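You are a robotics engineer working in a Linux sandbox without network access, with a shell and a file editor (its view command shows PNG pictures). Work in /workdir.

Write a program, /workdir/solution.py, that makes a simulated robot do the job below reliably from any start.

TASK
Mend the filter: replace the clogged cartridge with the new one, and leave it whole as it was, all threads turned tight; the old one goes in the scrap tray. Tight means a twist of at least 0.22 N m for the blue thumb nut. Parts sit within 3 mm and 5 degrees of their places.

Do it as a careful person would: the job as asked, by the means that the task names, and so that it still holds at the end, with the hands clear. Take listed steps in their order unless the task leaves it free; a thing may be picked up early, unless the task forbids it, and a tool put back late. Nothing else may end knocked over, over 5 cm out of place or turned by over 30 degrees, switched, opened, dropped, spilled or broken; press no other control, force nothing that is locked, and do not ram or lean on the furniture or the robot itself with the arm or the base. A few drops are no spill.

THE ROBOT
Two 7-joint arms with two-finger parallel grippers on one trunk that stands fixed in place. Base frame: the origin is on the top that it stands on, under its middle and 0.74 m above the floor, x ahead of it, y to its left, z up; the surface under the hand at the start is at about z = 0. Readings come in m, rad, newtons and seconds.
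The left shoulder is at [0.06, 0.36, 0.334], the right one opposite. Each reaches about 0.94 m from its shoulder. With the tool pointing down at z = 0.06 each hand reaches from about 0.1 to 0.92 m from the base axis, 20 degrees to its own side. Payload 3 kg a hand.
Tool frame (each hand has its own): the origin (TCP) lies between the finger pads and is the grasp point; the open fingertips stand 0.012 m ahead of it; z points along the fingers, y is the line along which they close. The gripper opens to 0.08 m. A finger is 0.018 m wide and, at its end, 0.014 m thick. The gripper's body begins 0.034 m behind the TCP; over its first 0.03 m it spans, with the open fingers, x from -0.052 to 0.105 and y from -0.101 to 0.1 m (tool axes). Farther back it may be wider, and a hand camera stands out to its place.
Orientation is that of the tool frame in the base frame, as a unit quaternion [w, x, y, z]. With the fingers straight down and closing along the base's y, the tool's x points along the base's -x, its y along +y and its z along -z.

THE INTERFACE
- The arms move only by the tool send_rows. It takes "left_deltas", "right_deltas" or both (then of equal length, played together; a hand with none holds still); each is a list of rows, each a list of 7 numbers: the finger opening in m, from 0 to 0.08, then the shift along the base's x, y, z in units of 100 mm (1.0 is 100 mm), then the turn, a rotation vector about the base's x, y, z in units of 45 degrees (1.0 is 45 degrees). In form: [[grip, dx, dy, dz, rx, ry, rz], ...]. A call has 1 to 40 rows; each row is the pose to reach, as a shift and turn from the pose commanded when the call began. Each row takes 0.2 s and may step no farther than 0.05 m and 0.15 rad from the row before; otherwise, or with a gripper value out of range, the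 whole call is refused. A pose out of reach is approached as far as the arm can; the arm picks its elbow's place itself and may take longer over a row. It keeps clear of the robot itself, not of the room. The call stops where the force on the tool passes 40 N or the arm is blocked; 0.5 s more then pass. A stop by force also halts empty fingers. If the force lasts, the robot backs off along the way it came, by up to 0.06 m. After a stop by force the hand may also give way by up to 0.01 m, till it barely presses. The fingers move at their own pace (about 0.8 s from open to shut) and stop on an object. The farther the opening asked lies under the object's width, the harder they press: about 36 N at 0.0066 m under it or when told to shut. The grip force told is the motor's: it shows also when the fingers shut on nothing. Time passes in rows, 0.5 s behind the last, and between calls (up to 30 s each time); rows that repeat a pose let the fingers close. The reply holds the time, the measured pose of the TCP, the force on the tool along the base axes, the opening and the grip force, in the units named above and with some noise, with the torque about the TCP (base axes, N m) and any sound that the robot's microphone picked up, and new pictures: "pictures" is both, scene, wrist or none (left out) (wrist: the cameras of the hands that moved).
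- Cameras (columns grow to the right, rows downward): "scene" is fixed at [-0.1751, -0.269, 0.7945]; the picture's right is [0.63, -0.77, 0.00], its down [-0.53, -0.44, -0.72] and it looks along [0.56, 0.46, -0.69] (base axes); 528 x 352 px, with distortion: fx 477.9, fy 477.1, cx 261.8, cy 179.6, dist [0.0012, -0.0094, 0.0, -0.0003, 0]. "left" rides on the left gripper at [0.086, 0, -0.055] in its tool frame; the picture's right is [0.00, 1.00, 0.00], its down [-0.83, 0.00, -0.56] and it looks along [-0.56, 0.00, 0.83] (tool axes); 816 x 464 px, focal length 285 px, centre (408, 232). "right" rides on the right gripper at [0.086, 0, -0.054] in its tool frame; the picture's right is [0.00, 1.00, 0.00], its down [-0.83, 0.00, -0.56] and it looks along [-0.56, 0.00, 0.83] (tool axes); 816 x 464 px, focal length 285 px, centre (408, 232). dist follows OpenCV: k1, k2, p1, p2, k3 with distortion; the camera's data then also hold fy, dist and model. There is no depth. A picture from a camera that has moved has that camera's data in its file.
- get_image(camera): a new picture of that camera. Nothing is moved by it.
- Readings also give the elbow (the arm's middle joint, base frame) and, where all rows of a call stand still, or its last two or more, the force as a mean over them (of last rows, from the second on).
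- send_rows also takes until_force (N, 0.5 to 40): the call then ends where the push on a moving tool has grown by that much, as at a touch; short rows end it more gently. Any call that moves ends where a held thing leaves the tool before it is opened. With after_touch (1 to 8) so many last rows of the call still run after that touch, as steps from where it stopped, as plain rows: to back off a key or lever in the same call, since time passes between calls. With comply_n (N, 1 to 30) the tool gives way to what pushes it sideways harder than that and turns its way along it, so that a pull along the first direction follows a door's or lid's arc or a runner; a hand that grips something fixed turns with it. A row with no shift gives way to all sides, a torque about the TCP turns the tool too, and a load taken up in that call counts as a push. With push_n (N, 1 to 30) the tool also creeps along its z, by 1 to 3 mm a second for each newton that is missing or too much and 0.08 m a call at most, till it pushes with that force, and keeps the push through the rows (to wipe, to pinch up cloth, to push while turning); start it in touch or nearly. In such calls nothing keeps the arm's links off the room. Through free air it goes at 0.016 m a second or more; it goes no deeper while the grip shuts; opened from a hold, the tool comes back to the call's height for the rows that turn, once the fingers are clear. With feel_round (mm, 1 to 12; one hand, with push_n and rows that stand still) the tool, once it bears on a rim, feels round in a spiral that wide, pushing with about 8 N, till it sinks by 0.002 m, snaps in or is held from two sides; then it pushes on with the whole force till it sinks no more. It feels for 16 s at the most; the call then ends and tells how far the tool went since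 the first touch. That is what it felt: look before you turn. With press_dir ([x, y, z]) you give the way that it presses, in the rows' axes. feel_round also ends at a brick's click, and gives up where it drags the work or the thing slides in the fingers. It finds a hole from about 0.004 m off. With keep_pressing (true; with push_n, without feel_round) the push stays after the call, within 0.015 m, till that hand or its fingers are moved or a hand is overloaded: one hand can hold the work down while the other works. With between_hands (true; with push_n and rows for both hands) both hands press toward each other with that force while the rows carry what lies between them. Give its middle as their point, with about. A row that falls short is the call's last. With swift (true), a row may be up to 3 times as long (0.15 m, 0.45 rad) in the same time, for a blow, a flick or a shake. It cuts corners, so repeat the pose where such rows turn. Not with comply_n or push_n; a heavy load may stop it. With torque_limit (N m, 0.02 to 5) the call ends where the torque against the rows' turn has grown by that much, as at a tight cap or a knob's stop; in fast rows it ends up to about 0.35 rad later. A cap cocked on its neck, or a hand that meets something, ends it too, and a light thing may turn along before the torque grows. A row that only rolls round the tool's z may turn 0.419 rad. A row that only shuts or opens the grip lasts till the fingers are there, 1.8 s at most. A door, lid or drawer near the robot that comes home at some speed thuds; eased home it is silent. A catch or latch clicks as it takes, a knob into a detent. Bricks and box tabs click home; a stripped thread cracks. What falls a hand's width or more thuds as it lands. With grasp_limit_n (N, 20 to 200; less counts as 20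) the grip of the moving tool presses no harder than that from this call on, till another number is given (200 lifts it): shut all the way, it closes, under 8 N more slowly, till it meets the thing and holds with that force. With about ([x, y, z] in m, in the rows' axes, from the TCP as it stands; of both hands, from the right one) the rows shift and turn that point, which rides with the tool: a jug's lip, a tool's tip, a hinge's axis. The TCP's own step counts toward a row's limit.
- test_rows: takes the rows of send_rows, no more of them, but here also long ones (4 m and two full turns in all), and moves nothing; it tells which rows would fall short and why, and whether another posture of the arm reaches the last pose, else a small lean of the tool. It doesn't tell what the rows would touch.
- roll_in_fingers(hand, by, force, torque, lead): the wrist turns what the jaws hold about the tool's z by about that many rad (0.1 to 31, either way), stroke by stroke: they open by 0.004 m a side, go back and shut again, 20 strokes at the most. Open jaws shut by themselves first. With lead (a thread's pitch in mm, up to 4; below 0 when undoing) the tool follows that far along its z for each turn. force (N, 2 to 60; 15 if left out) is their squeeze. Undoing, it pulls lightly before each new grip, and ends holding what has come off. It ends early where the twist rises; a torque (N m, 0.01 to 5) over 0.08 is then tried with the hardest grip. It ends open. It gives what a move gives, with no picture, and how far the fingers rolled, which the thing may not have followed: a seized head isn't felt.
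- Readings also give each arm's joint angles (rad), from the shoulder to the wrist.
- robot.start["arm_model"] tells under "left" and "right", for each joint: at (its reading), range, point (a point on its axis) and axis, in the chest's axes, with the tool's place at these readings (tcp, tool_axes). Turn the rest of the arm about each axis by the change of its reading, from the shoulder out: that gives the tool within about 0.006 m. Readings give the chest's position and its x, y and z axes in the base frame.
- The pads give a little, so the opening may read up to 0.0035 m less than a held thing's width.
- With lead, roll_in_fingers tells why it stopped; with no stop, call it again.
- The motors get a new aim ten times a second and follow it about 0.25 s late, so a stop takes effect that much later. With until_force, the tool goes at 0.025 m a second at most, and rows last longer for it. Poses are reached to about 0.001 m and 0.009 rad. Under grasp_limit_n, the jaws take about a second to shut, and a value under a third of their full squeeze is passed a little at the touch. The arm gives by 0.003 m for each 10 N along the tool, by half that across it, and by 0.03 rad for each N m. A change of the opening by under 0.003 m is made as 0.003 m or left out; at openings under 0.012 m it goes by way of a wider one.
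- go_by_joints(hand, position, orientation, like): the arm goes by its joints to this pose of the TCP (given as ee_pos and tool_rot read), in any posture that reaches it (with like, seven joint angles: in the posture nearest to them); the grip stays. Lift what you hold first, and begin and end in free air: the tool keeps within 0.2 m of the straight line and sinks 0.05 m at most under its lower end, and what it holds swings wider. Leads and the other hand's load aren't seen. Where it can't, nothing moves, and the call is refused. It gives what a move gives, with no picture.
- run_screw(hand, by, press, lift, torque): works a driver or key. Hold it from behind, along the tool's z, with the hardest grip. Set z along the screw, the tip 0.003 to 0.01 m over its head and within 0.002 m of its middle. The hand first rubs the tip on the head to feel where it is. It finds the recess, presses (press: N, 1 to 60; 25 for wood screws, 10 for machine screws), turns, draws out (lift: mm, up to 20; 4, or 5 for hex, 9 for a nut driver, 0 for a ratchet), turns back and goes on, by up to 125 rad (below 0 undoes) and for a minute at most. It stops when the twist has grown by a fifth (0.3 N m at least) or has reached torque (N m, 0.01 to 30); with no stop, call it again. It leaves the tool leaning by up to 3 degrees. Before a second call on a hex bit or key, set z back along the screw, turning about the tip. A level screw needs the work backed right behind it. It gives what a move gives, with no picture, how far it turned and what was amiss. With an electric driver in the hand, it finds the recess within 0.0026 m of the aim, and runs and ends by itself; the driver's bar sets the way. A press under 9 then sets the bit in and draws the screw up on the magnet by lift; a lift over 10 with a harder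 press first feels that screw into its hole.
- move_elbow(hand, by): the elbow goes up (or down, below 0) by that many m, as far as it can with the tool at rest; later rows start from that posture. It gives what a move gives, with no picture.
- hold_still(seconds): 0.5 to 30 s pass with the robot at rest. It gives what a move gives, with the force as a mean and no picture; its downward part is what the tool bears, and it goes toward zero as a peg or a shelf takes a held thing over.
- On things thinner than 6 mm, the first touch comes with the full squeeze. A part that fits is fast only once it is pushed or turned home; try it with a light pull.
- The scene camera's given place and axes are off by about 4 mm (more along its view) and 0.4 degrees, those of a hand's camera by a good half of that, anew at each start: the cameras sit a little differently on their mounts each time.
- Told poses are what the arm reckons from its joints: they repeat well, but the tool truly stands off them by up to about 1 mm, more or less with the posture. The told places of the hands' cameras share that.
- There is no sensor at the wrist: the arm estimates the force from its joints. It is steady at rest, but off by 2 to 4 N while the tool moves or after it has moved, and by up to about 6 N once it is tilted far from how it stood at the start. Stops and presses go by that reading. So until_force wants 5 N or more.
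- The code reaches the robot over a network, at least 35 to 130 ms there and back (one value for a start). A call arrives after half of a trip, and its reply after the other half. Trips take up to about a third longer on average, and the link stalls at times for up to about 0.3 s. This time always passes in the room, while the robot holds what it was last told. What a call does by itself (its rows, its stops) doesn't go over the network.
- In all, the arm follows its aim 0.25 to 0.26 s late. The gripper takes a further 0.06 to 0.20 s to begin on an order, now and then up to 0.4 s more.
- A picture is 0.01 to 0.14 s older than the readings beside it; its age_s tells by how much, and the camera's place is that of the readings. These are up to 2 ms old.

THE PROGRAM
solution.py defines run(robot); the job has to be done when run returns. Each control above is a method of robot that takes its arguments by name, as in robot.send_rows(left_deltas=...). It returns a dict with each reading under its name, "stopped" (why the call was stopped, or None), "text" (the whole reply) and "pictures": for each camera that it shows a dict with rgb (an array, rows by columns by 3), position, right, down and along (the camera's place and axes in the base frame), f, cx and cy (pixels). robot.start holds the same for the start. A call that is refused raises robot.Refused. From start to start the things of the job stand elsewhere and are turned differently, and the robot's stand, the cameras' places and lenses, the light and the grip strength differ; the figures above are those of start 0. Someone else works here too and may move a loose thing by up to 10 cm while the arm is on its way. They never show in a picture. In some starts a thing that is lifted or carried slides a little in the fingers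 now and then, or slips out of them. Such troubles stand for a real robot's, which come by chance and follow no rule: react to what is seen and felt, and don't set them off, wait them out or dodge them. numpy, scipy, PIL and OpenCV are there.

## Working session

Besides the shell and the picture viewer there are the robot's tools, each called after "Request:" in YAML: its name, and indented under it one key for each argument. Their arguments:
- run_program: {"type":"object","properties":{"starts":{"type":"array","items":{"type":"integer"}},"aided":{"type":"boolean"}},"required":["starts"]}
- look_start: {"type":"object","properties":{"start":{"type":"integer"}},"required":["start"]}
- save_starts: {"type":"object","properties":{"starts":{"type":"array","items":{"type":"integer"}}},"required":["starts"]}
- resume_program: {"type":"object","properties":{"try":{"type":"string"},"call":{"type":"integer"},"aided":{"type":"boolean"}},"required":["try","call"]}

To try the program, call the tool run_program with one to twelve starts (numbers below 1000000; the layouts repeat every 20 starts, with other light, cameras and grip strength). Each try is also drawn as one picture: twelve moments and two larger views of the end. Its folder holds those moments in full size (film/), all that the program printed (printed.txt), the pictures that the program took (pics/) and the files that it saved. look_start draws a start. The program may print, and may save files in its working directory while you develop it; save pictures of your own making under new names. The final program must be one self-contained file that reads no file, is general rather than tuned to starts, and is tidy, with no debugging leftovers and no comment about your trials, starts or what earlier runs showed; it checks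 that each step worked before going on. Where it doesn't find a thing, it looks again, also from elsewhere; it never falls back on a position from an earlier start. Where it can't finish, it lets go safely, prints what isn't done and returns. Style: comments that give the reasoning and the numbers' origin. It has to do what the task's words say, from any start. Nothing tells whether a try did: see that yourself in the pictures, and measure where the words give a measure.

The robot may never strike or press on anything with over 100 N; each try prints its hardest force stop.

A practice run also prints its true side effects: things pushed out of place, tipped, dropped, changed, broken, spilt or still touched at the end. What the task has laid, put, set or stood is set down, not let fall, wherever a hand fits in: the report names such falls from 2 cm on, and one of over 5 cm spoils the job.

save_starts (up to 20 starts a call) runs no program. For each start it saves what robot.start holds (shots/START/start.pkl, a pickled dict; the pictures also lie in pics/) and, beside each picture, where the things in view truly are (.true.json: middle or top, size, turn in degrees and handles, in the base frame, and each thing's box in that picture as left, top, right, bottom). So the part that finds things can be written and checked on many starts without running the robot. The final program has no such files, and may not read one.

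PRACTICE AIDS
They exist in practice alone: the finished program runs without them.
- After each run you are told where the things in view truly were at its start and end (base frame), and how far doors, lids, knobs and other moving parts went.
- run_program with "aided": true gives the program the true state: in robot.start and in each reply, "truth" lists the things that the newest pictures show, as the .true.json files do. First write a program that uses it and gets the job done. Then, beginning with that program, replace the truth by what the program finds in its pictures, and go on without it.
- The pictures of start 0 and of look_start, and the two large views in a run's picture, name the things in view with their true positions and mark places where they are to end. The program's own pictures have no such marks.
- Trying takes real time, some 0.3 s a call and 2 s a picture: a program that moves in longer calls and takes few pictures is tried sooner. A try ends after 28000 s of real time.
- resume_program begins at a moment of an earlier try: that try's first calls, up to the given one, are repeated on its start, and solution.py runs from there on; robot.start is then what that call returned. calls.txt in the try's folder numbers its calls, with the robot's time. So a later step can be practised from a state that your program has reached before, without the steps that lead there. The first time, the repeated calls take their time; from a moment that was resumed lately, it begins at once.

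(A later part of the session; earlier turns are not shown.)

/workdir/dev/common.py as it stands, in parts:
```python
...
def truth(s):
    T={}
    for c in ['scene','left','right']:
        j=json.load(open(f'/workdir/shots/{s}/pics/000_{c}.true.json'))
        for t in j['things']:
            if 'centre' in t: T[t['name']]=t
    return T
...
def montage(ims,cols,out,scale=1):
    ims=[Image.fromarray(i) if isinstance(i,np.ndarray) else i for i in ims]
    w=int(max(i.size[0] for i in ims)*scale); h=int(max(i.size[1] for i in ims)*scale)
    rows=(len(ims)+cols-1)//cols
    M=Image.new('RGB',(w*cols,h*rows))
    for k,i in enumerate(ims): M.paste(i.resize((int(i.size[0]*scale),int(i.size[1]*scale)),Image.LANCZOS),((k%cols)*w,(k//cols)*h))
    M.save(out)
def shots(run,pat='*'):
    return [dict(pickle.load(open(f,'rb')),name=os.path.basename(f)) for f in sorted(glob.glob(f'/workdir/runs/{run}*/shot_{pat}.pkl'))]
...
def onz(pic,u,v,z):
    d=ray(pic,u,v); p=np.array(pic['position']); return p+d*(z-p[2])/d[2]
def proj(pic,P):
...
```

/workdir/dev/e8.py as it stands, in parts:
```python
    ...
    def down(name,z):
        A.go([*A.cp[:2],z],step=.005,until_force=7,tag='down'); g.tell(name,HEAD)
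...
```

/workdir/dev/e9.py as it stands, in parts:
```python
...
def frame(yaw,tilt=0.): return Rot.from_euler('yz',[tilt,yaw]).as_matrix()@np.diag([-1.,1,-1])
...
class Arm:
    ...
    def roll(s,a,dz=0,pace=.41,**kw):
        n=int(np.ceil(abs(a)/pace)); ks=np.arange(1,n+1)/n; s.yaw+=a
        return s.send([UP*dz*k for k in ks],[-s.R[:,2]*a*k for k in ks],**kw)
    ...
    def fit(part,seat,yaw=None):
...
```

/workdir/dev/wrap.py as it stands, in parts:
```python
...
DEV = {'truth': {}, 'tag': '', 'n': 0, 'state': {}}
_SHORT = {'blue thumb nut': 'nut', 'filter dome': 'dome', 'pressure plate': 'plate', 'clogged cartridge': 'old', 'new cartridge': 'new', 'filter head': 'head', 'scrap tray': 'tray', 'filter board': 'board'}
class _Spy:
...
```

```bash
cd /workdir; cat > dev/p1.py <<'E'
"""Mend the water filter: take it apart, swap the cartridge, build it up again and tighten the nut.

The right hand does the work. Every thing is found by fitting its outline to the edges in the
hand camera's pictures, and every step is checked by sight or by touch before the next begins.
Lengths are in m, angles in rad, places in the base frame.
"""
from collections import namedtuple

import cv2
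import numpy as np
from scipy.spatial.transform import Rotation

UP = np.array([0., 0., 1.])

# ---------------------------------------------------------------- the things
# Sizes were measured in calibrated pictures. Heights count from the table, where z = 0.
BOARD_HALF, BOARD_TOP = (.135, .31), .009
TRAY_HALF, TRAY_FLOOR, TRAY_RIM = (.065, .065), .013, .039
BASE_HALF, BASE_TOP = (.055, .075), .0225          # the filter head's base plate
CUP = [(.035, BASE_TOP), (.035, .065)]             # its blue cup, as (radius, height)
ROD_RADIUS, ROD_TOP = .004, .174                   # its threaded rod

# seat: height of the part's foot in the whole filter.
# grip: where the TCP holds it, from its top. The finger tips, 0.012 m ahead, stay off what is below.
# profile: its rims as (radius, height over its foot). marks: circles on its end faces, as
# (radius, height, the way that the face looks). tint: the range of its ln(red / blue).
Part = namedtuple('Part', 'name radius height seat grip profile marks tint')
CARTRIDGE = (.0205, .078, .059, .0045, ((.0205, 0), (.0205, .004), (.0205, .074), (.0205, .078)),
             ((.0077, .078, 1), (.0077, 0, -1)))
OLD = Part('clogged cartridge', *CARTRIDGE, (.25, 9))
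NEW = Part('new cartridge', *CARTRIDGE, (-.35, .3))
PLATE = Part('pressure plate', .019, .012, .137, .0015, ((.019, .0005), (.019, .012)),
             ((.0043, .012, 1), (.0043, 0, -1)), (.4, 9))
DOME = Part('dome', .029, .097, .059, -.010, ((.029, 0), (.029, .093), (.025, .097)),
            ((.0047, .097, 1),), (-.6, .6))
NUT = Part('thumb nut', .018, .016, .156, -.002, ((.0176, .005), (.0176, .016)),
           ((.004, .016, 1), (.004, 0, -1)), (-9, -.2))


def unit(v):
    return v / np.maximum(np.linalg.norm(v, axis=-1, keepdims=True), 1e-9)


def grid(*axes):
    """All combinations of the given values, one to a row."""
    return np.stack(np.meshgrid(*axes, indexing='ij'), -1).reshape(-1, len(axes))


def standing(part, xy, level):
    """A part's pose is its middle and its axis, which points to its top."""
    return np.r_[xy[:2], level + part.height / 2, UP]


def plan_axes(yaw):
    """The level axes of a thing that is turned by yaw."""
    c, s = np.cos(yaw), np.sin(yaw)
    return np.stack([c, s, 0 * c], -1), np.stack([-s, c, 0 * c], -1)


def within(xy, place, half, margin=0.):
    """Whether points lie inside the rectangle at place = (x, y, yaw), by the margin."""
    local = (xy[..., :2] - place[:2]) @ np.array(plan_axes(place[2]))[:, :2].T
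    return np.all(np.abs(local) < np.array(half) - margin, -1)


# ---------------------------------------------------------------- outlines
# An outline is (points, tangents, which points face the eye). Leading axes count guesses.
def turned_outline(profile, marks, foot, axis, eye, count):
    """The rims and the two contour lines of a convex body of revolution."""
    foot, axis = foot[..., None, :], axis[..., None, :]
    high = np.sum((eye - foot) * axis, -1, keepdims=True)
    side = eye - foot - high * axis
    far = np.linalg.norm(side, axis=-1, keepdims=True) + 1e-9
    front = side / far
    flank = np.cross(axis, front)
    pieces = []

    def circle(radius, height, n):
        angle = (np.arange(n)[:, None] + .5) * 2 * np.pi / n
        cos, sin = np.cos(angle), np.sin(angle)
        points = foot + height * axis + radius * (cos * front + sin * flank)
        return points, cos * flank - sin * front, far * cos - radius, high - height + 0 * cos

    corners = [(0, profile[0][1]), *profile, (0, profile[-1][1])]
    for below, rim, above in zip(corners, corners[1:], corners[2:]):
        points, tangents, out, up = circle(*rim, count)
        faces = [(b[1] - a[1]) * out > (b[0] - a[0]) * up for a, b in ((below, rim), (rim, above))]
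        pieces.append((points, tangents, faces[0] | faces[1]))
        radius, length = rim[0], above[1] - rim[1]
        n = round(count * length / radius / 8) if above[0] == radius else 0
        heights = rim[1] + length * (np.arange(n)[:, None] + .5) / max(n, 1)
        cos = np.minimum(radius / far, 1)
        for sin in (np.sqrt(1 - cos ** 2), -np.sqrt(1 - cos ** 2)):
            points = foot + heights * axis + radius * (cos * front + sin * flank)
            pieces.append((points, axis + 0 * points, far + 0 * heights > radius))
    for radius, height, way in marks:
        points, tangents, _, up = circle(radius, height, count // 3)
        pieces.append((points, tangents, way * up > 0))
    points, tangents, shown = (np.concatenate(column, -2) for column in zip(*pieces))
    return points, tangents, shown[..., 0]


def rectangle_outline(place, half, height, count):
    middle = (place * [1, 1, 0] + height * UP)[..., None, :]
    u, v = plan_axes(place[..., 2:])
    along = np.linspace(-.9, .9, count)[:, None]
    points = [middle + along * half[0] * u + side * half[1] * v for side in (-1, 1)]
    points += [middle + side * half[0] * u + along * half[1] * v for side in (-1, 1)]
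    points = np.concatenate(points, -2)
    tangents = np.repeat(np.concatenate([u, u, v, v], -2), count, -2)
    return points, tangents, np.ones(points.shape[:-1], bool)


def part_model(part):
    def model(pose, eye, count):
        axis = unit(pose[..., 3:])
        return turned_outline(part.profile, part.marks, pose[..., :3] - axis * part.height / 2, axis, eye, count)
    return model


def head_model(*parts):
    """The filter head at (x, y, yaw), with these parts seated on it."""
    def model(place, eye, count):
        foot = place * [1, 1, 0]
        axis = UP + 0 * foot
        pieces = [rectangle_outline(place, BASE_HALF, BASE_TOP, count // 2),
                  turned_outline(CUP, (), foot, axis, eye, count)]
        pieces += [turned_outline(p.profile, (), foot + p.seat * UP, axis, eye, count) for p in parts]
        points, tangents, shown = zip(*pieces)
        return np.concatenate(points, -2), np.concatenate(tangents, -2), np.concatenate(shown, -1)
    return model


def board_model(place, eye, count):
    return rectangle_outline(place, BOARD_HALF, BOARD_TOP, count)


def tray_model(place, eye, count):
    return rectangle_outline(place, TRAY_HALF, TRAY_RIM, count // 2)


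# ---------------------------------------------------------------- pictures
class View:
    """A picture of the hand camera. mount corrects the camera's told place and axes (6 numbers)."""

    def __init__(self, picture, tcp, rotation, opening, mount):
        self.picture = picture
        self.centre = np.array([picture['cx'], picture['cy']]) - .5
        self.remount(mount)
        # Ratios of colours hardly change in the arm's shadow, so they count for more than
        # brightness. The 20 keeps the grain of dark pixels down.
        red, green, blue = np.moveaxis(np.log(picture['rgb'].astype(np.float32) + 20), 2, 0)
        self.tints = red - blue
        tone = cv2.GaussianBlur(np.dstack([.2 * (red + green + blue), red - green, green - blue]), (0, 0), .9)
        self.slopes = cv2.Scharr(tone, -1, 1, 0) / 32, cv2.Scharr(tone, -1, 0, 1) / 32
        self.grain = float(np.median(np.linalg.norm(np.dstack(self.slopes), axis=2)))
        self.free = np.zeros(red.shape, np.uint8)
        self.free[2:-2, 2:-2] = 1
        # The fingers, as (distance from the pad's face, z) in the tool frame.
        finger = ((.0005, .013), (.016, .013), (.0005, -.012), (.04, -.04), (.012, -.04))
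        for side in (-1, 1):
            corners = [(x, side * (opening / 2 + y), z) for x in (-.011, .011) for y, z in finger]
            self.hide(tcp + np.array(corners) @ rotation.T)

    def remount(self, mount):
        told = np.column_stack([self.picture[key] for key in ('right', 'down', 'along')])
        self.eye = self.picture['position'] + told @ mount[:3]
        self.axes = told @ Rotation.from_rotvec(mount[3:]).as_matrix()

    def pixels(self, points):
        local = (points - self.eye) @ self.axes
        return local[..., :2] / np.maximum(local[..., 2:], .005) * self.picture['f'] + self.centre

    def cells(self, pixels):
        rows, columns = self.free.shape
        return (np.clip(pixels[..., 1] + .5, 0, rows - 1).astype(int),
                np.clip(pixels[..., 0] + .5, 0, columns - 1).astype(int))

    def patch(self, points):
        """The pixels that the convex hull of these points covers."""
        mask = np.zeros_like(self.free)
        return cv2.fillConvexPoly(mask, cv2.convexHull(self.pixels(points).round().astype(np.int32)), 1) > 0

    def hide(self, points):
        self.free[self.patch(points)] = 0

    def tint(self, points):
        inside = self.tints[self.patch(points) & (self.free > 0)]
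        return float(np.median(inside)) if inside.size else np.nan

    def trace(self, points, tangents):
        """An outline's pixels and its normals in the picture."""
        pixels = self.pixels(points)
        return pixels, unit(self.pixels(points + tangents * 1e-3) - pixels)[..., ::-1] * [1, -1]

    def directions(self, blur):
        """Each pixel's edge direction, as (cos, sin) of twice its angle; grain averages out to 0."""
        xx, yy, xy = (np.sum(self.slopes[i] * self.slopes[j], 2) for i, j in ((0, 0), (1, 1), (0, 1)))
        field = np.dstack([xx - yy, 2 * xy]) / (xx + yy + (3 * self.grain) ** 2)[..., None]
        return cv2.GaussianBlur(field, (0, 0), blur)

    def edges(self, pixels, normals, reach):
        """How far along each normal the best edge lies, and how clear it is (0 to 1)."""
        offsets = np.arange(-reach - .5, reach + .51, .5)
        normals = normals[:, None]
        tangents = normals[..., ::-1] * [1, -1]
        dx = dy = 0
        for shift in (-1.5, 0, 1.5):
            at = (pixels[:, None] + offsets[:, None] * normals + shift * tangents).astype(np.float32)
            dx = dx + cv2.remap(self.slopes[0], at, None, cv2.INTER_LINEAR) / 3
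            dy = dy + cv2.remap(self.slopes[1], at, None, cv2.INTER_LINEAR) / 3
        across, along = (np.linalg.norm(dx * d[..., :1] + dy * d[..., 1:], axis=2) for d in (normals, tangents))
        before, here, after = across[:, :-2], across[:, 1:-1], across[:, 2:]
        peak = (here >= before) & (here > after)
        # An edge that runs more than 27 degrees (1 in 2) off the outline is another thing's.
        clear = peak * np.maximum(here ** 2 - 4 * along[:, 1:-1] ** 2, 0) / (here ** 2 + (2 * self.grain) ** 2)
        exact = offsets[1:-1] + peak * .25 * (after - before) / np.maximum(2 * here - before - after, 1e-9)
        best = np.arange(len(pixels)), np.argmax(clear * np.sqrt(here) * np.exp(-(offsets[1:-1] / reach) ** 2), 1)
        return exact[best], clear[best]


def scan(view, model, guesses, blur, keep):
    """The few guesses, unlike each other, whose outlines run best along the picture's edges."""
    field, scores = view.directions(blur), []
    for chunk in np.array_split(guesses, 1 + len(guesses) // 500):
        points, tangents, shown = model(chunk, view.eye, 16)
        pixels, normals = view.trace(points, tangents)
        cells = view.cells(pixels)
        seen, edge = shown & (view.free[cells] > 0), field[cells]
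        nx, ny = normals[..., 0], normals[..., 1]
        match = edge[..., 0] * (nx * nx - ny * ny) + edge[..., 1] * 2 * nx * ny
        scores.append(np.sum(match * seen, 1) / np.maximum(seen.sum(1), .7 * shown.sum(1) + 1))
    scores, best = np.concatenate(scores), []
    while len(best) < keep and scores.max() > 0:
        best.append(guesses[scores.argmax()])
        scores[np.linalg.norm(guesses[:, :3] - best[-1][:3], axis=1) < .009] = 0
    return best


def refine(views, model, guess, spread, reaches=(5, 3, 2, 1.5), free_mount=False):
    """Pull an outline onto the nearest edges, by robust least squares.

    spread says how far each number of the guess may be off, reaches how many pixels each round
    looks. With free_mount the last 6 numbers are the camera's mount. Returns the numbers and the
    fit's quality: the share of the outline that lies on a clear edge.
    """
    guess, spread = np.array(guess, float), np.array(spread, float)
    x, nudges = guess, np.diag(spread) / 100

    def outline(x, view):
        if free_mount:
            view.remount(x[-6:])
        return model(x[:-6] if free_mount else x, view.eye, 48)

    for reach in reaches:
        table, total = [], 0
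        for view in views:
            moved = np.array([view.pixels(outline(x + nudge, view)[0]) for nudge in nudges])
            points, tangents, shown = outline(x, view)
            pixels, normals = view.trace(points, tangents)
            seen = shown & (view.free[view.cells(pixels)] > 0)
            total += shown.sum()
            if seen.any():
                slopes = np.sum((moved - pixels) * normals, 2).T * 100
                table.append(np.column_stack([slopes[seen], *view.edges(pixels[seen], normals[seen], reach)]))
        if not table:
            return x, 0.
        table = np.vstack(table)
        slopes, gaps, clear = table[:, :-2], table[:, -2], table[:, -1]
        step = np.zeros(len(x))
        for tolerance in (reach, reach / 2, reach / 3, reach / 3, reach / 3):
            weighted = slopes.T * clear / (1 + ((gaps - slopes @ step) / tolerance) ** 2) ** 2
            step = np.linalg.solve(weighted @ slopes + np.eye(len(x)), weighted @ gaps + (guess - x) / spread)
        x = x + step * spread
    return x, float(clear @ np.exp(-(gaps - slopes @ step) ** 2 / 2) / max(len(gaps), .6 * total))


def best_fit(views, model, guesses, spread):
    fits = [refine(views, model, guess, spread) for guess in guesses]
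    return max(fits, key=lambda fit: fit[1], default=(None, 0.))
E
cat > dev/vt.py <<'E'
import sys,time; sys.path.insert(0,'dev')
from common import *
from p1 import *
PARTS=dict(nut=NUT,dome=DOME,plate=PLATE,old=OLD,new=NEW)
def tool(s):
    r=s['r']; return np.array(r['right_ee_pos']),Rotation.from_quat(np.roll(r['right_tool_rot'],-1)).as_matrix()
def mkview(s,mount=np.zeros(6)):
    return View(s['pic'],*tool(s),s['r']['right_gripper_width'],mount)
def draw(v,models,box=None,k=3):
    im=cv2.resize(v.picture['rgb'],None,fx=k,fy=k,interpolation=cv2.INTER_CUBIC); allp=[]
    for P,T,W in models:
        uv=v.pixels(P)[W]; allp.append(uv)
        for p in uv:
            ok=v.free[v.cells(p)]
            cv2.circle(im,tuple(int(q) for q in ((p+.5)*k-.5)*16),14,(0,255,0) if ok else (255,0,255),-1,cv2.LINE_AA,4)
    if box is None:
        a=np.vstack(allp); lo=np.maximum(a.min(0)-12,0).astype(int); hi=(a.max(0)+12).astype(int); box=(*lo,*hi)
    return im[box[1]*k:box[3]*k,box[0]*k:box[2]*k]
def place(t,off=0): 
    return np.r_[t['centre'][:2],(np.radians(t['yaw']+off)+np.pi/2)%np.pi-np.pi/2]
RUNS=('011_start6','011_start13','011_start3','011_start11','010_start0','010_start7','011_start9','011_start10','011_start5','011_start4')
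E
cat > dev/v5.py <<'E'
from vt import *
for run in RUNS:
    s=shots(run,'001*')[0]; v=mkview(s); T=s['truth']; t0=time.time()
    G=grid(np.arange(.2,.55,.01),np.arange(-.3,.4,.01),np.arange(-.35,.36,.035))
    b,q=best_fit([v],board_model,scan(v,board_model,G,4,8),(.01,.01,.03)); t1=time.time()
    xy=grid(np.arange(.1,.6,.006),np.arange(-.4,.6,.006)); xy=xy[within(xy,b,BOARD_HALF,.03)]
    G=np.vstack([np.c_[xy,np.full(len(xy),y)] for y in b[2]+np.arange(-.5,.51,.1)])
    m=head_model(DOME,NUT); h,qh=best_fit([v],m,scan(v,m,G,2,5),(.005,.005,.1)); t2=time.time()
    t,qt=best_fit([v],tray_model,scan(v,tray_model,G,2,5),(.005,.005,.1)); t3=time.time()
    xy=grid(np.arange(.1,.6,.004),np.arange(-.4,.6,.004)); xy=xy[within(xy,b,BOARD_HALF)]
    G=np.array([standing(NEW,p,.009) for p in xy]); m=part_model(NEW)
    F=sorted([refine([v],m,g,(.004,.004,.002,.01,.01,.001)) for g in scan(v,m,G,1.5,6)],key=lambda f:-f[1])
    e=lambda a,b:np.round((a-b)*[1000,1000,57],1)
    print(run,'board',e(b,place(T['board'],90)),round(q,2),'head',e(h,place(T['head'],90)),round(qh,2),'yaw',round(h[2],2),'tray',e(t,place(T['tray'],90)),round(qt,2),'new',np.round((F[0][0][:3]-T['new']['centre'])*1000,1),[round(f[1],2) for f in F[:4]],np.round(np.diff([t0,t1,t2,t3,time.time()]),1))
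E
python dev/v5.py
```

```text
011_start6 board [ 1.9 -1.8  0.2] 0.58 head [3.8 0.5 0.5] 0.38 yaw 0.11 tray [ 1.7 -0.4  0.6] 0.83 new [ 3.4 -3.2  0.3] [0.62, 0.22, 0.21, 0.21] [0.5 1.  0.2 0.3]
011_start13 board [-1.6  1.2  0.1] 0.82 head [-0.3 -1.3  0.1] 0.41 yaw -0.23 tray [-5.3 -1.4  0.1] 0.78 new [ 1.8 -3.  -0.2] [0.52, 0.25, 0.21, 0.2] [0.5 1.1 0.2 0.3]
011_start3 board [4.2 5.3 0.6] 0.57 head [1.8 1.7 1.6] 0.48 yaw 0.22 tray [-0.9 -0.4 -0.5] 0.71 new [ 3.8  3.5 -2.2] [0.79, 0.24, 0.24, 0.22] [0.5 1.  0.2 0.3]
011_start11 board [ 2.2  0.6 -0.3] 0.7 head [ 2.1 -0.8 -0.6] 0.55 yaw -0.03 tray [ 2.8 -3.5 -0.2] 0.78 new [ 1.  -0.5 -0.1] [0.68, 0.28, 0.27, 0.27] [0.6 1.1 0.2 0.3]
010_start0 board [1.5 0.4 0. ] 0.65 head [ 2.4  1.3 -0.4] 0.5 yaw 0.15 tray [ 0.   1.6 -0.1] 0.9 new [1.9 0.2 1.1] [0.76, 0.24, 0.22, 0.22] [0.6 1.1 0.2 0.3]
010_start7 board [3.2 5.  0.1] 0.58 head [  3.1   0.6 -68.7] 0.36 yaw -0.35 tray [-1.9 -3.3 -0.3] 0.82 new [2.3 6.1 0.6] [0.58, 0.24, 0.21, 0.19] [0.5 1.1 0.2 0.3]
011_start9 board [-5.2  6.9 -0.1] 0.71 head [-4.5  4.6 -0.1] 0.56 yaw 0.21 tray [-5.2  5.1 -0.1] 0.85 new [-3.9  4.1  0.2] [0.63, 0.24, 0.23, 0.22] [0.5 1.1 0.2 0.3]
011_start10 board [-0.4 -1.   0.6] 0.69 head [-0.  -2.4  0.2] 0.57 yaw -0.03 tray [-4.1 -3.9 -1.4] 0.57 new [ 0.5 -0.6  0.9] [0.73, 0.29, 0.26, 0.23] [0.6 1.2 0.2 0.3]
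011_start5 board [-4.7 -3.5 -0.3] 0.67 head [-2.4 -0.3 53.9] 0.39 yaw 0.04 tray [-5.3 -1.4  0.1] 0.81 new [-1.2 -5.4 -0.4] [0.7, 0.69, 0.28, 0.25] [0.6 1.1 0.2 0.3]
011_start4 board [ 2.8 -1.8  0.1] 0.69 head [ 1.9 -0.   0.6] 0.53 yaw 0.26 tray [-2.9 -3.   0. ] 0.67 new [ 2.3  1.4 -0.4] [0.75, 0.29, 0.26, 0.24] [0.5 1.2 0.2 0.3]
```

```bash
cd /workdir; python -c "
import sys; sys.path.insert(0,'dev')
from common import *
for s in range(20):
    T=truth(s); f=lambda n:(np.round(T[n]['centre'][:2],2).tolist(),round(T[n]['yaw'])) if n in T else None
    print(s,f('filter board'),f('filter head'),f('scrap tray'),f('new cartridge'))
"
```

```text
0 ([0.32, 0.23], -90) ([0.29, 0.21], -81) ([0.32, 0.46], -90) ([0.32, -0.06], 34)
1 ([0.37, 0.06], -88) ([0.4, 0.08], -120) ([0.36, 0.28], -88) ([0.35, -0.2], -169)
2 ([0.37, -0.0], -87) ([0.33, -0.08], -103) ([0.36, 0.22], -87) ([0.35, -0.24], -145)
3 ([0.36, 0.17], -93) ([0.41, 0.19], -79) ([0.37, 0.4], -93) ([0.41, -0.06], -137)
4 ([0.36, 0.05], -90) ([0.31, 0.07], -76) ([0.36, 0.27], -90) ([0.36, -0.17], 36)
5 None ([0.37, 0.02], -142) ([0.37, 0.2], -91) ([0.44, -0.27], 25)
6 ([0.36, -0.01], -88) ([0.39, 0.0], -84) ([0.35, 0.21], -88) ([0.4, -0.27], -70)
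7 None ([0.34, 0.01], -41) ([0.37, 0.2], -90) ([0.35, -0.29], 115)
8 ([0.37, 0.05], -87) ([0.37, 0.02], -96) ([0.35, 0.28], -87) ([0.36, -0.2], 18)
9 ([0.37, 0.06], -87) ([0.32, 0.07], -78) ([0.36, 0.28], -87) ([0.39, -0.23], -117)
10 ([0.37, 0.04], -90) ([0.33, 0.05], -92) ([0.37, 0.27], -90) ([0.34, -0.17], 109)
11 ([0.37, -0.02], -90) ([0.31, 0.01], -91) ([0.37, 0.2], -90) ([0.41, -0.29], 112)
12 None ([0.38, -0.08], -85) ([0.36, 0.19], -87) ([0.44, -0.28], 111)
13 ([0.37, -0.05], -86) ([0.33, -0.11], -103) ([0.35, 0.18], -86) ([0.47, -0.26], 12)
14 None ([0.35, -0.02], -108) ([0.37, 0.22], -88) ([0.4, -0.23], -171)
15 None ([0.35, -0.06], -134) ([0.36, 0.22], -91) ([0.43, -0.24], 39)
16 ([0.32, 0.18], -90) ([0.36, 0.14], -118) ([0.32, 0.4], -90) ([0.29, -0.03], 51)
17 ([0.35, 0.08], -89) ([0.4, 0.07], -82) ([0.35, 0.3], -89) ([0.34, -0.22], -74)
18 ([0.36, 0.06], -92) ([0.36, 0.08], -113) ([0.37, 0.28], -92) ([0.34, -0.23], 165)
19 ([0.36, 0.06], -89) ([0.33, 0.0], -109) ([0.36, 0.28], -89) ([0.44, -0.2], 137)
```

```bash
cd /workdir; cat > dev/v6.py <<'E'
from vt import *
import pickle
C={}
for run in RUNS:
    S=shots(run,'00[1-8]*'); V=[mkview(s) for s in S]; h=place(S[2]['truth']['head'],90); t0=time.time()
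    m=head_model(DOME,NUT); out=[]
    h0,q=refine(V[2:3],m,h,(.005,.005,.05),(8,5,3,2))
    for I in ([0,1,2,3,4,5,6],[0,2,3,4,5,6,7],[2,3],[2,3,4,6]):
        x,q=refine([V[i] for i in I],m,np.r_[h0,np.zeros(6)],[.004,.004,.02]+[.003]*3+[.005]*3,(12,9,7,5,4,3,2,1.5,1.5),True)
        out.append(f"{np.round((x[:2]-h[:2])*1000,1)} {np.round(x[3:6]*1000,1)} {np.round(np.degrees(x[6:]),2)} {q:.2f}")
        if len(out)==1: C[run]=x
    print(run,round(time.time()-t0,1),*out,sep='\n   ')
pickle.dump(C,open('dev/cal.pkl','wb'))
E
python dev/v6.py
```

```text
011_start6
   1.7
   [0.9 0.8] [-0.7 -0.2  1.7] [0.2  0.01 0.18] 0.50
   [0.9 0.7] [-0.7 -0.5  1.6] [ 0.15 -0.01  0.26] 0.49
   [0.8 0.8] [-0.6 -1.2  1.1] [-0.    0.05  0.05] 0.56
   [0.8 0.8] [-1.  -0.4  1.5] [0.14 0.11 0.09] 0.52
011_start13
   1.8
   [ 0.8 -0.1] [-0.2  0.8  1.9] [-0.08  0.03  0.  ] 0.52
   [ 0.9 -0.1] [-0.2  0.9  2. ] [-0.07  0.    0.06] 0.50
   [ 0.6 -0.1] [-0.5  0.5  1.3] [-0.16  0.06  0.04] 0.57
   [ 0.8 -0.1] [-0.2  0.8  1.9] [-0.08  0.02  0.02] 0.52
011_start3
   1.7
   [-0.9  0.7] [-0.4 -1.2 -6.3] [ 0.16 -0.28  0.05] 0.57
   [-1.   0.7] [-0.4 -1.3 -6.4] [ 0.14 -0.3   0.05] 0.57
   [-1.   0.7] [-1.  -1.7 -7. ] [ 0.03 -0.13 -0.13] 0.60
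   [-1.   0.7] [-0.9 -1.2 -6.4] [ 0.14 -0.14 -0.13] 0.57
011_start11
   1.6
   [0.5 0.2] [ 0.9 -0.7 -2.2] [ 0.08  0.11 -0.21] 0.56
   [0.5 0.2] [ 1.1 -0.6 -2. ] [ 0.1   0.03 -0.03] 0.55
   [0.3 0.3] [ 1.1 -0.9 -2.8] [0.01 0.02 0.01] 0.59
   [0.5 0.2] [ 1.1 -0.6 -2.2] [0.09 0.01 0.02] 0.56
010_start0
   1.6
   [0.1 1.6] [ 2.  -3.1 -0.5] [-0.16 -0.17 -0.01] 0.52
   [0.  1.5] [ 2.2 -3.  -0.7] [-0.16 -0.19 -0.03] 0.50
   [-0.1  1.5] [ 1.5 -3.  -1.3] [-0.2  -0.01 -0.04] 0.57
   [0.1 1.5] [ 1.8 -3.1 -1. ] [-0.18 -0.07 -0.07] 0.53
010_start7
   1.6
   [0.3 1.1] [ 0.8 -0.9 -5.9] [-0.01  0.04 -0.02] 0.54
   [0.4 1. ] [ 0.5 -1.  -6.1] [-0.02  0.13 -0.14] 0.54
   [0.4 1.2] [ 1.1 -1.5 -6.3] [-0.12 -0.01 -0.05] 0.57
   [0.3 1.1] [ 0.8 -0.9 -6.4] [-0.02  0.03 -0.02] 0.55
011_start9
   1.6
   [-0.5  2.3] [-1.9  1.7  3.7] [-0.25 -0.11  0.01] 0.54
   [-0.5  2.4] [-2.2  1.8  3.7] [-0.21 -0.02 -0.09] 0.54
   [-0.6  2.5] [-2.   1.7  3. ] [-0.28 -0.07 -0.01] 0.57
   [-0.5  2.4] [-2.   1.6  3.7] [-0.24 -0.08 -0.01] 0.54
011_start10
   1.7
   [-0.2 -1.2] [ 1.3 -0.6 -1.7] [-0.28 -0.08  0.05] 0.56
   [-0.  -1.2] [ 0.9 -0.6 -1.6] [-0.25  0.01 -0.02] 0.55
   [-0.1 -1.3] [ 1.1 -0.7 -2.4] [-0.33 -0.01 -0.02] 0.60
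   [-0.1 -1.3] [ 1.2 -0.5 -1.8] [-0.26 -0.04 -0.05] 0.57
011_start5
   1.5
   [ 0.9 -0.7] [-2.1  1.4  3.9] [-0.27  0.08  0.13] 0.55
   [ 0.9 -0.9] [-2.4  1.4  3.6] [-0.24  0.21 -0.02] 0.56
   [ 0.7 -0.9] [-2.2  0.9  2.6] [-0.37  0.13  0.09] 0.61
   [ 0.9 -0.8] [-2.2  1.4  3.4] [-0.25  0.14  0.11] 0.57
011_start4
   1.5
   [ 0.5 -0.2] [ 0.2  0.8 -3.1] [ 0.08 -0.13  0.18] 0.55
   [ 0.5 -0.2] [ 0.3  0.9 -3. ] [ 0.1  -0.12  0.16] 0.54
   [ 0.5 -0.1] [ 0.1  0.1 -3.7] [-0.1  -0.02 -0.03] 0.59
   [ 0.5 -0.2] [-0.1  0.6 -3.3] [ 0.  0. -0.] 0.55
```

```bash
cd /workdir; cat > dev/v7.py <<'E'
from vt import *
import pickle
C=pickle.load(open('dev/cal.pkl','rb'))
ON=dict(new=(),plate=(NEW,),dome=(NEW,PLATE),nut=(DOME,))
for run in RUNS:
    x=C[run]; 
    for s in shots(run,'*_held'):
        n=s['name'][9:-9]; part=PARTS[n]; v=mkview(s,x[3:]); p,R=tool(s); T=s['truth']
        up=R.T@UP; h0=np.r_[-(part.height/2+part.grip)*up,up]
        pm=part_model(part); m=lambda h,eye,c:pm(np.concatenate([p+h[...,:3]@R.T,h[...,3:]@R.T],-1),eye,c)
        h,q=refine([v],m,h0,(.003,.0005,.003,.05,.003,.003))
        c=p+R@h[:3]; a=unit(R@h[3:])
        if part is not DOME: v.hide(m(h,v.eye,16)[0])
        hd,qh=refine([v],head_model(*ON[n]),x[:3],(.002,.002,.02))
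        true=np.array(T[n]['centre'])-np.r_[T['head']['centre'][:2],0]
        c0=p+R@h0[:3]; f=lambda d:np.round(d@R*1000,1)
        print(run[4:],n.ljust(5),'q %.2f %.2f'%(q,qh),'fit',f(c-np.r_[hd[:2],0]-true),'fit+calhead',f(c-np.r_[x[:2],0]-true),'nofit',f(c0-np.r_[x[:2],0]-true),'tilt %.1f true %.1f'%(np.degrees(np.arccos(a[2])),T[n]['tilt']),'shift',np.round((h-h0)[:3]*1000,1))
E
python dev/v7.py
```

```text
start6 new   q 0.35 0.81 fit [ 1.8 -0.2 -1.5] fit+calhead [ 1.9 -0.2 -1.5] nofit [ 2.3 -0.4  0.4] tilt 3.5 true 1.0 shift [-0.3  0.2 -1.9]
start6 plate q 0.74 0.65 fit [-2.1  0.2  0.8] fit+calhead [-1.7 -0.2  0.8] nofit [ 0.7 -0.6 -0.2] tilt 0.9 true 0.0 shift [-2.4  0.4  1. ]
start6 dome  q 0.24 0.54 fit [0.3 0.3 0.6] fit+calhead [0.5 0.  0.6] nofit [ 2.1 -0.6  0.8] tilt 0.8 true 0.0 shift [-1.6  0.6 -0.2]
start6 nut   q 0.68 0.48 fit [-1.4 -0.3  1.2] fit+calhead [-1.4  0.5  1.2] nofit [ 0.1  0.2 -0.1] tilt 0.1 true 0.0 shift [-1.5  0.3  1.3]
start13 new   q 0.55 0.83 fit [ 0.9  0.5 -0.7] fit+calhead [ 0.6  0.4 -0.7] nofit [ 0.8  0.2 -0.2] tilt 0.1 true 0.0 shift [-0.2  0.2 -0.6]
start13 plate q 0.70 0.61 fit [-1.8  0.1  0.9] fit+calhead [-1.8  0.4  0.9] nofit [-0.6  0.3  0.5] tilt 0.9 true 0.0 shift [-1.3  0.   0.4]
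start13 dome  q 0.44 0.56 fit [ 0.4  0.2 -0.8] fit+calhead [ 0.3  0.3 -0.8] nofit [-0.7  0.2  0.6] tilt 0.1 true 0.0 shift [ 1.   0.1 -1.4]
start13 nut   q 0.70 0.46 fit [-1.2 -1.5  0.6] fit+calhead [-1.1 -1.   0.6] nofit [-1.1 -1.6  0.4] tilt 0.3 true 0.0 shift [-0.1  0.6  0.2]
start3 new   q 0.70 0.85 fit [ 0.1 -0.   0.4] fit+calhead [ 0.3 -0.3  0.4] nofit [-0.  -0.7  0.3] tilt 0.6 true 0.0 shift [0.3 0.5 0.1]
start3 plate q 0.83 0.72 fit [-1.4 -0.1  1.1] fit+calhead [-0.8 -0.3  1.1] nofit [-0.9 -0.9  0.9] tilt 1.0 true 0.0 shift [0.  0.6 0.2]
start3 dome  q 0.55 0.66 fit [ 0.5 -0.2 -0.3] fit+calhead [ 0.8 -0.6 -0.3] nofit [ 0.2 -1.2  1.1] tilt 0.1 true 0.0 shift [ 0.7  0.7 -1.4]
start3 nut   q 0.66 0.49 fit [-1.5  1.1  0.3] fit+calhead [-1.   0.6  0.3] nofit [-0.   1.4  0. ] tilt 0.2 true 0.0 shift [-1.  -0.8  0.3]
start11 new   q 0.69 0.83 fit [-0.8  0.3 -0.5] fit+calhead [-1.1  0.5 -0.5] nofit [0.4 0.7 0. ] tilt 0.5 true 0.0 shift [-1.5 -0.2 -0.5]
start11 plate q 0.81 0.68 fit [-1.2 -0.9  0.1] fit+calhead [-1.8 -0.3  0.1] nofit [ 0.8 -0.5 -0.3] tilt 0.9 true 0.0 shift [-2.6  0.2  0.4]
start11 dome  q 0.48 0.62 fit [ 0.2  0.5 -0.7] fit+calhead [-0.2  1.7 -0.7] nofit [ 0.6  1.6 -0. ] tilt 0.1 true 0.0 shift [-0.9  0.1 -0.7]
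start11 nut   q 0.69 0.53 fit [-1.   0.1  0.3] fit+calhead [0.1 0.1 0.3] nofit [ 0.4 -0.7 -0.1] tilt 0.1 true 0.0 shift [-0.2  0.8  0.4]
start0 new   q 0.63 0.80 fit [ 0.2  0.  -0.5] fit+calhead [ 0.4 -0.4 -0.5] nofit [-0.4 -1.1  0.3] tilt 0.1 true 0.0 shift [ 0.8  0.7 -0.8]
start0 plate q 0.70 0.67 fit [-0.2 -0.8 -0.5] fit+calhead [ 0.5 -1.3 -0.5] nofit [ 0.1 -2.  -0.4] tilt 1.7 true 0.0 shift [ 0.4  0.7 -0.1]
start0 dome  q 0.40 0.60 fit [ 0.5  0.2 -1. ] fit+calhead [ 0.9 -0.1 -1. ] nofit [ 0.6 -0.8 -0.4] tilt 0.1 true 0.0 shift [ 0.3  0.7 -0.6]
start0 nut   q 0.72 0.46 fit [-2.   0.6  0.6] fit+calhead [-2.   0.2  0.6] nofit [-0.5  0.8 -0. ] tilt 0.8 true 0.0 shift [-1.5 -0.6  0.6]
start7 new   q 0.68 0.82 fit [0.5 0.2 0.3] fit+calhead [0.2 0.2 0.2] nofit [ 0.4 -0.9  0.5] tilt 0.0 true 0.0 shift [-0.3  1.1 -0.4]
start7 plate q 0.68 0.61 fit [-0.3 -0.2 -0.1] fit+calhead [ 0.1  0.3 -0.1] nofit [ 0.3 -0.8  0.1] tilt 1.4 true 0.0 shift [-0.1  1.1 -0.2]
start7 dome  q 0.39 0.52 fit [ 0.9  0.4 -1.2] fit+calhead [ 0.9  0.6 -1.2] nofit [ 0.4 -0.5 -0.3] tilt 0.4 true 0.0 shift [ 0.5  1.1 -0.9]
start7 nut   q 0.72 0.58 fit [-1.3  0.5  1. ] fit+calhead [-1.5  0.4  1. ] nofit [0.1 0.8 0.8] tilt 0.6 true 0.0 shift [-1.6 -0.4  0.2]
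start10 new   q 0.67 0.83 fit [ 0.3 -0.  -0.7] fit+calhead [ 0.1 -0.1 -0.7] nofit [ 0.7  1.2 -0.8] tilt 0.2 true 0.0 shift [-0.6 -1.3  0.1]
start10 plate q 0.77 0.74 fit [-1.9 -0.4  0.7] fit+calhead [-1.9 -0.4  0.7] nofit [-0.1  0.9  0.3] tilt 0.5 true 0.0 shift [-1.8 -1.3  0.4]
start5 new   q 0.64 0.77 fit [0.  0.  0.4] fit+calhead [ 0.4 -0.6  0.4] nofit [0.6 0.4 1.5] tilt 0.2 true 0.0 shift [-0.2 -1.  -1.1]
start5 plate q 0.73 0.67 fit [-1.8  0.5  1. ] fit+calhead [-1.5 -0.1  1. ] nofit [1.  1.  0.2] tilt 0.6 true 0.0 shift [-2.4 -1.1  0.8]
start5 dome  q 0.45 0.57 fit [ 1.2  0.3 -0.5] fit+calhead [ 1.6 -0.2 -0.5] nofit [1.8 0.8 0.6] tilt 0.1 true 0.0 shift [-0.2 -1.  -1.1]
start5 nut   q 0.65 0.28 fit [-3.8 -0.9  0.4] fit+calhead [-5.3  0.7  0.4] nofit [-3.6  0.   0.2] tilt 0.1 true 0.0 shift [-1.7  0.6  0.2]
start4 new   q 0.71 0.83 fit [ 0.2  0.2 -0.3] fit+calhead [ 0.2 -0.4 -0.3] nofit [1.5 0.6 0.2] tilt 0.5 true 0.0 shift [-1.3 -1.  -0.5]
```

```bash
cd /workdir; cat > dev/v8.py <<'E'
from vt import *
import pickle
C=pickle.load(open('dev/cal.pkl','rb')); ims=[]
for n,mk,d0 in [('plate',lambda d:([(d[0],d[1]),(d[2],.012)],[(d[3],.012,1)]),[.019,.001,.019,.0043]),
   ('nut',lambda d:([(d[0],d[1]),(d[2],.016)],[(d[3],.016,1)]),[.0176,.005,.0176,.004]),
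   ('dome',lambda d:([(d[0],0),(d[0],d[1]),(d[2],.097)],[(d[3],.097,1)]),[.029,.093,.025,.0047]),
   ('new',lambda d:([(d[0],0),(d[0],d[1]),(d[0],.078)],[(d[3],.078,1)]),[.0205,.074,.0205,.0077])]:
  O=[]
  for run in RUNS:
    x=C[run]
    for s in shots(run,f'*_{n}_held')+shots(run,f'*_{n}_lifted'):
        part=PARTS[n]; v=mkview(s,x[3:]); T=s['truth']; p,R=tool(s)
        if T[n]['tilt']>.5: continue
        c=np.array(T[n]['centre'])-UP*part.height/2+np.r_[x[:2]-T['head']['centre'][:2],0]
        m=lambda y,eye,k:turned_outline(*mk(y[3:]),c+R@y[:3],UP,eye,k)
        y,q=refine([v],m,[0,0,0,*d0],[.002,.002,.0001]+[.001]*4); O.append(np.r_[y*1000,q])
        if run=='011_start13' and 'held' in s['name']: ims.append(draw(v,[m(y,v.eye,48)],k=2 if n=='dome' else 4)[-450:])
  print(n,np.round(np.median(O,0),2),np.round(np.std(O,0),2),len(O))
montage(ims,4,'dev/a.png')
E
python dev/v8.py
```

```text
Traceback (most recent call last):
  File "/workdir/dev/v8.py", line 16, in <module>
    y,q=refine([v],m,[0,0,0,*d0],[.002,.002,.0001]+[.001]*4); O.append(np.r_[y*1000,q])
        ~~~~~~^^^^^^^^^^^^^^^^^^^^^^^^^^^^^^^^^^^^^^^^^^^^^^
  File "/workdir/dev/p1.py", line 258, in refine
    moved = np.array([view.pixels(outline(x + nudge, view)[0]) for nudge in nudges])
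ValueError: setting an array element with a sequence. The requested array has an inhomogeneous shape after 1 dimensions. The detected shape was (7,) + inhomogeneous part.
```

View /workdir/dev/a.png

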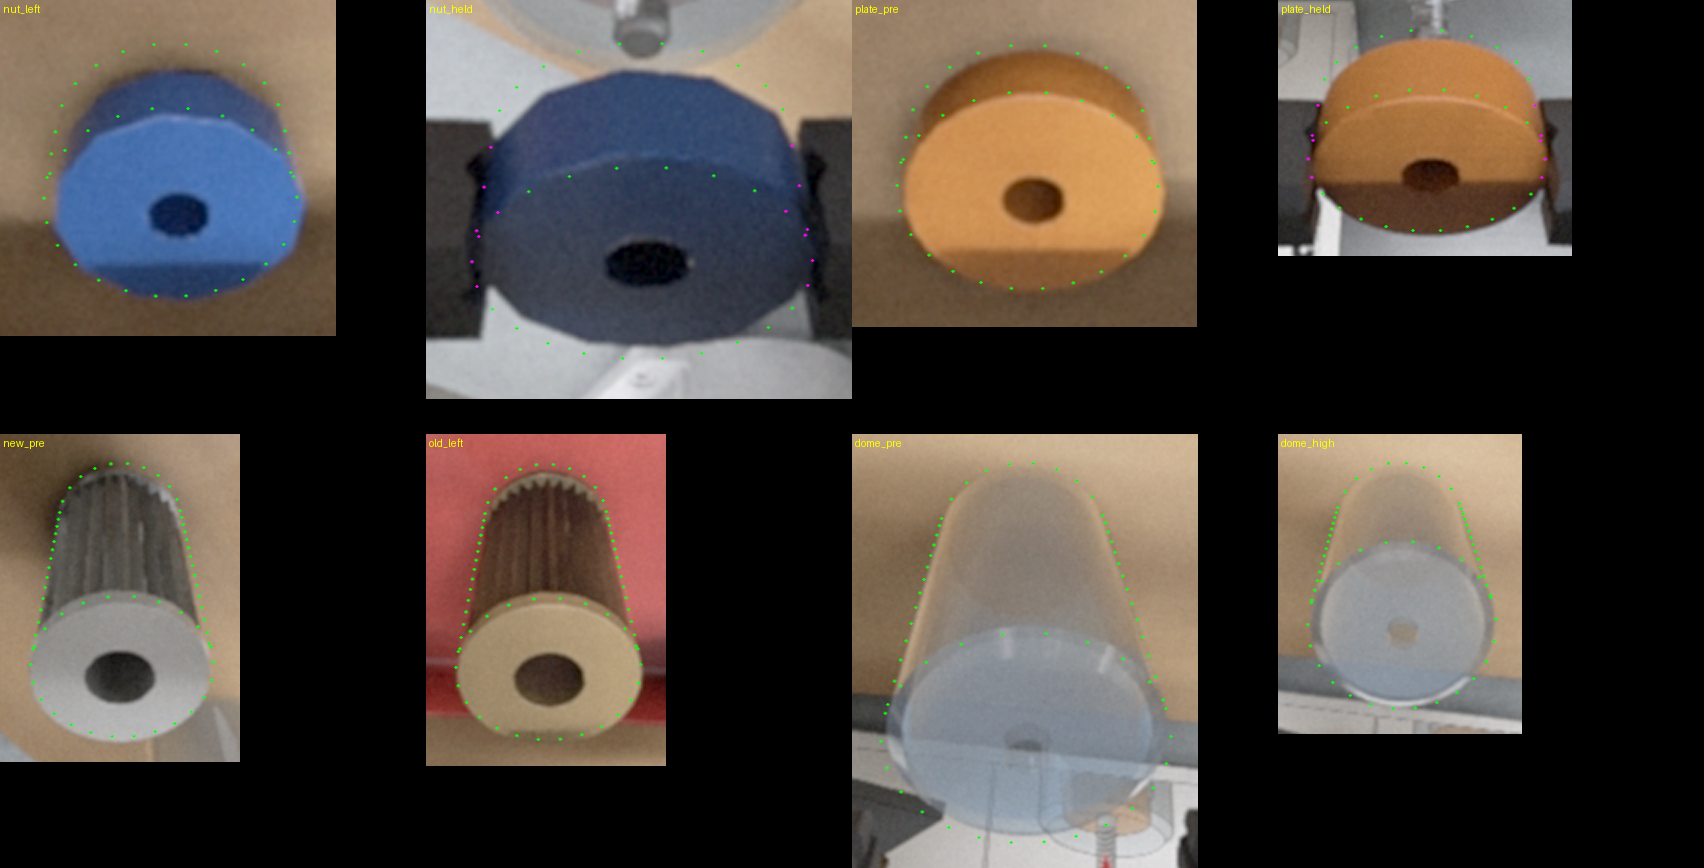

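```bash
cd /workdir; python - <<'E'
s=open('dev/v8.py').read()
s=s.replace("[(d[0],d[1]),(d[2],.012)]","[(d[0]+1e-7,d[1]),(d[2],.012)]").replace("[(d[0],d[1]),(d[2],.016)]","[(d[0]+1e-7,d[1]),(d[2],.016)]")
open('dev/v8.py','w').write(s)
E
python dev/v8.py
```

```text
plate [-0.23 -0.03 -0.   18.78  0.62 19.03  4.13  0.8 ] [0.57 0.42 0.   0.12 0.15 0.26 0.27 0.04] 18
nut [-0.66  0.04 -0.   17.36  5.14 17.32  4.22  0.77] [0.58 0.54 0.   0.16 0.17 0.24 0.2  0.17] 17
dome [-6.700e-01 -1.500e-01 -2.000e-02  2.936e+01  9.309e+01  2.575e+01
  4.590e+00  4.400e-01] [0.68 0.57 0.01 0.41 0.23 0.44 0.19 0.05] 17
new [-2.000e-01 -2.500e-01 -1.000e-02  2.053e+01  7.361e+01  2.050e+01
  7.790e+00  7.300e-01] [0.79 0.38 0.01 0.2  0.3  0.   0.18 0.06] 8
```

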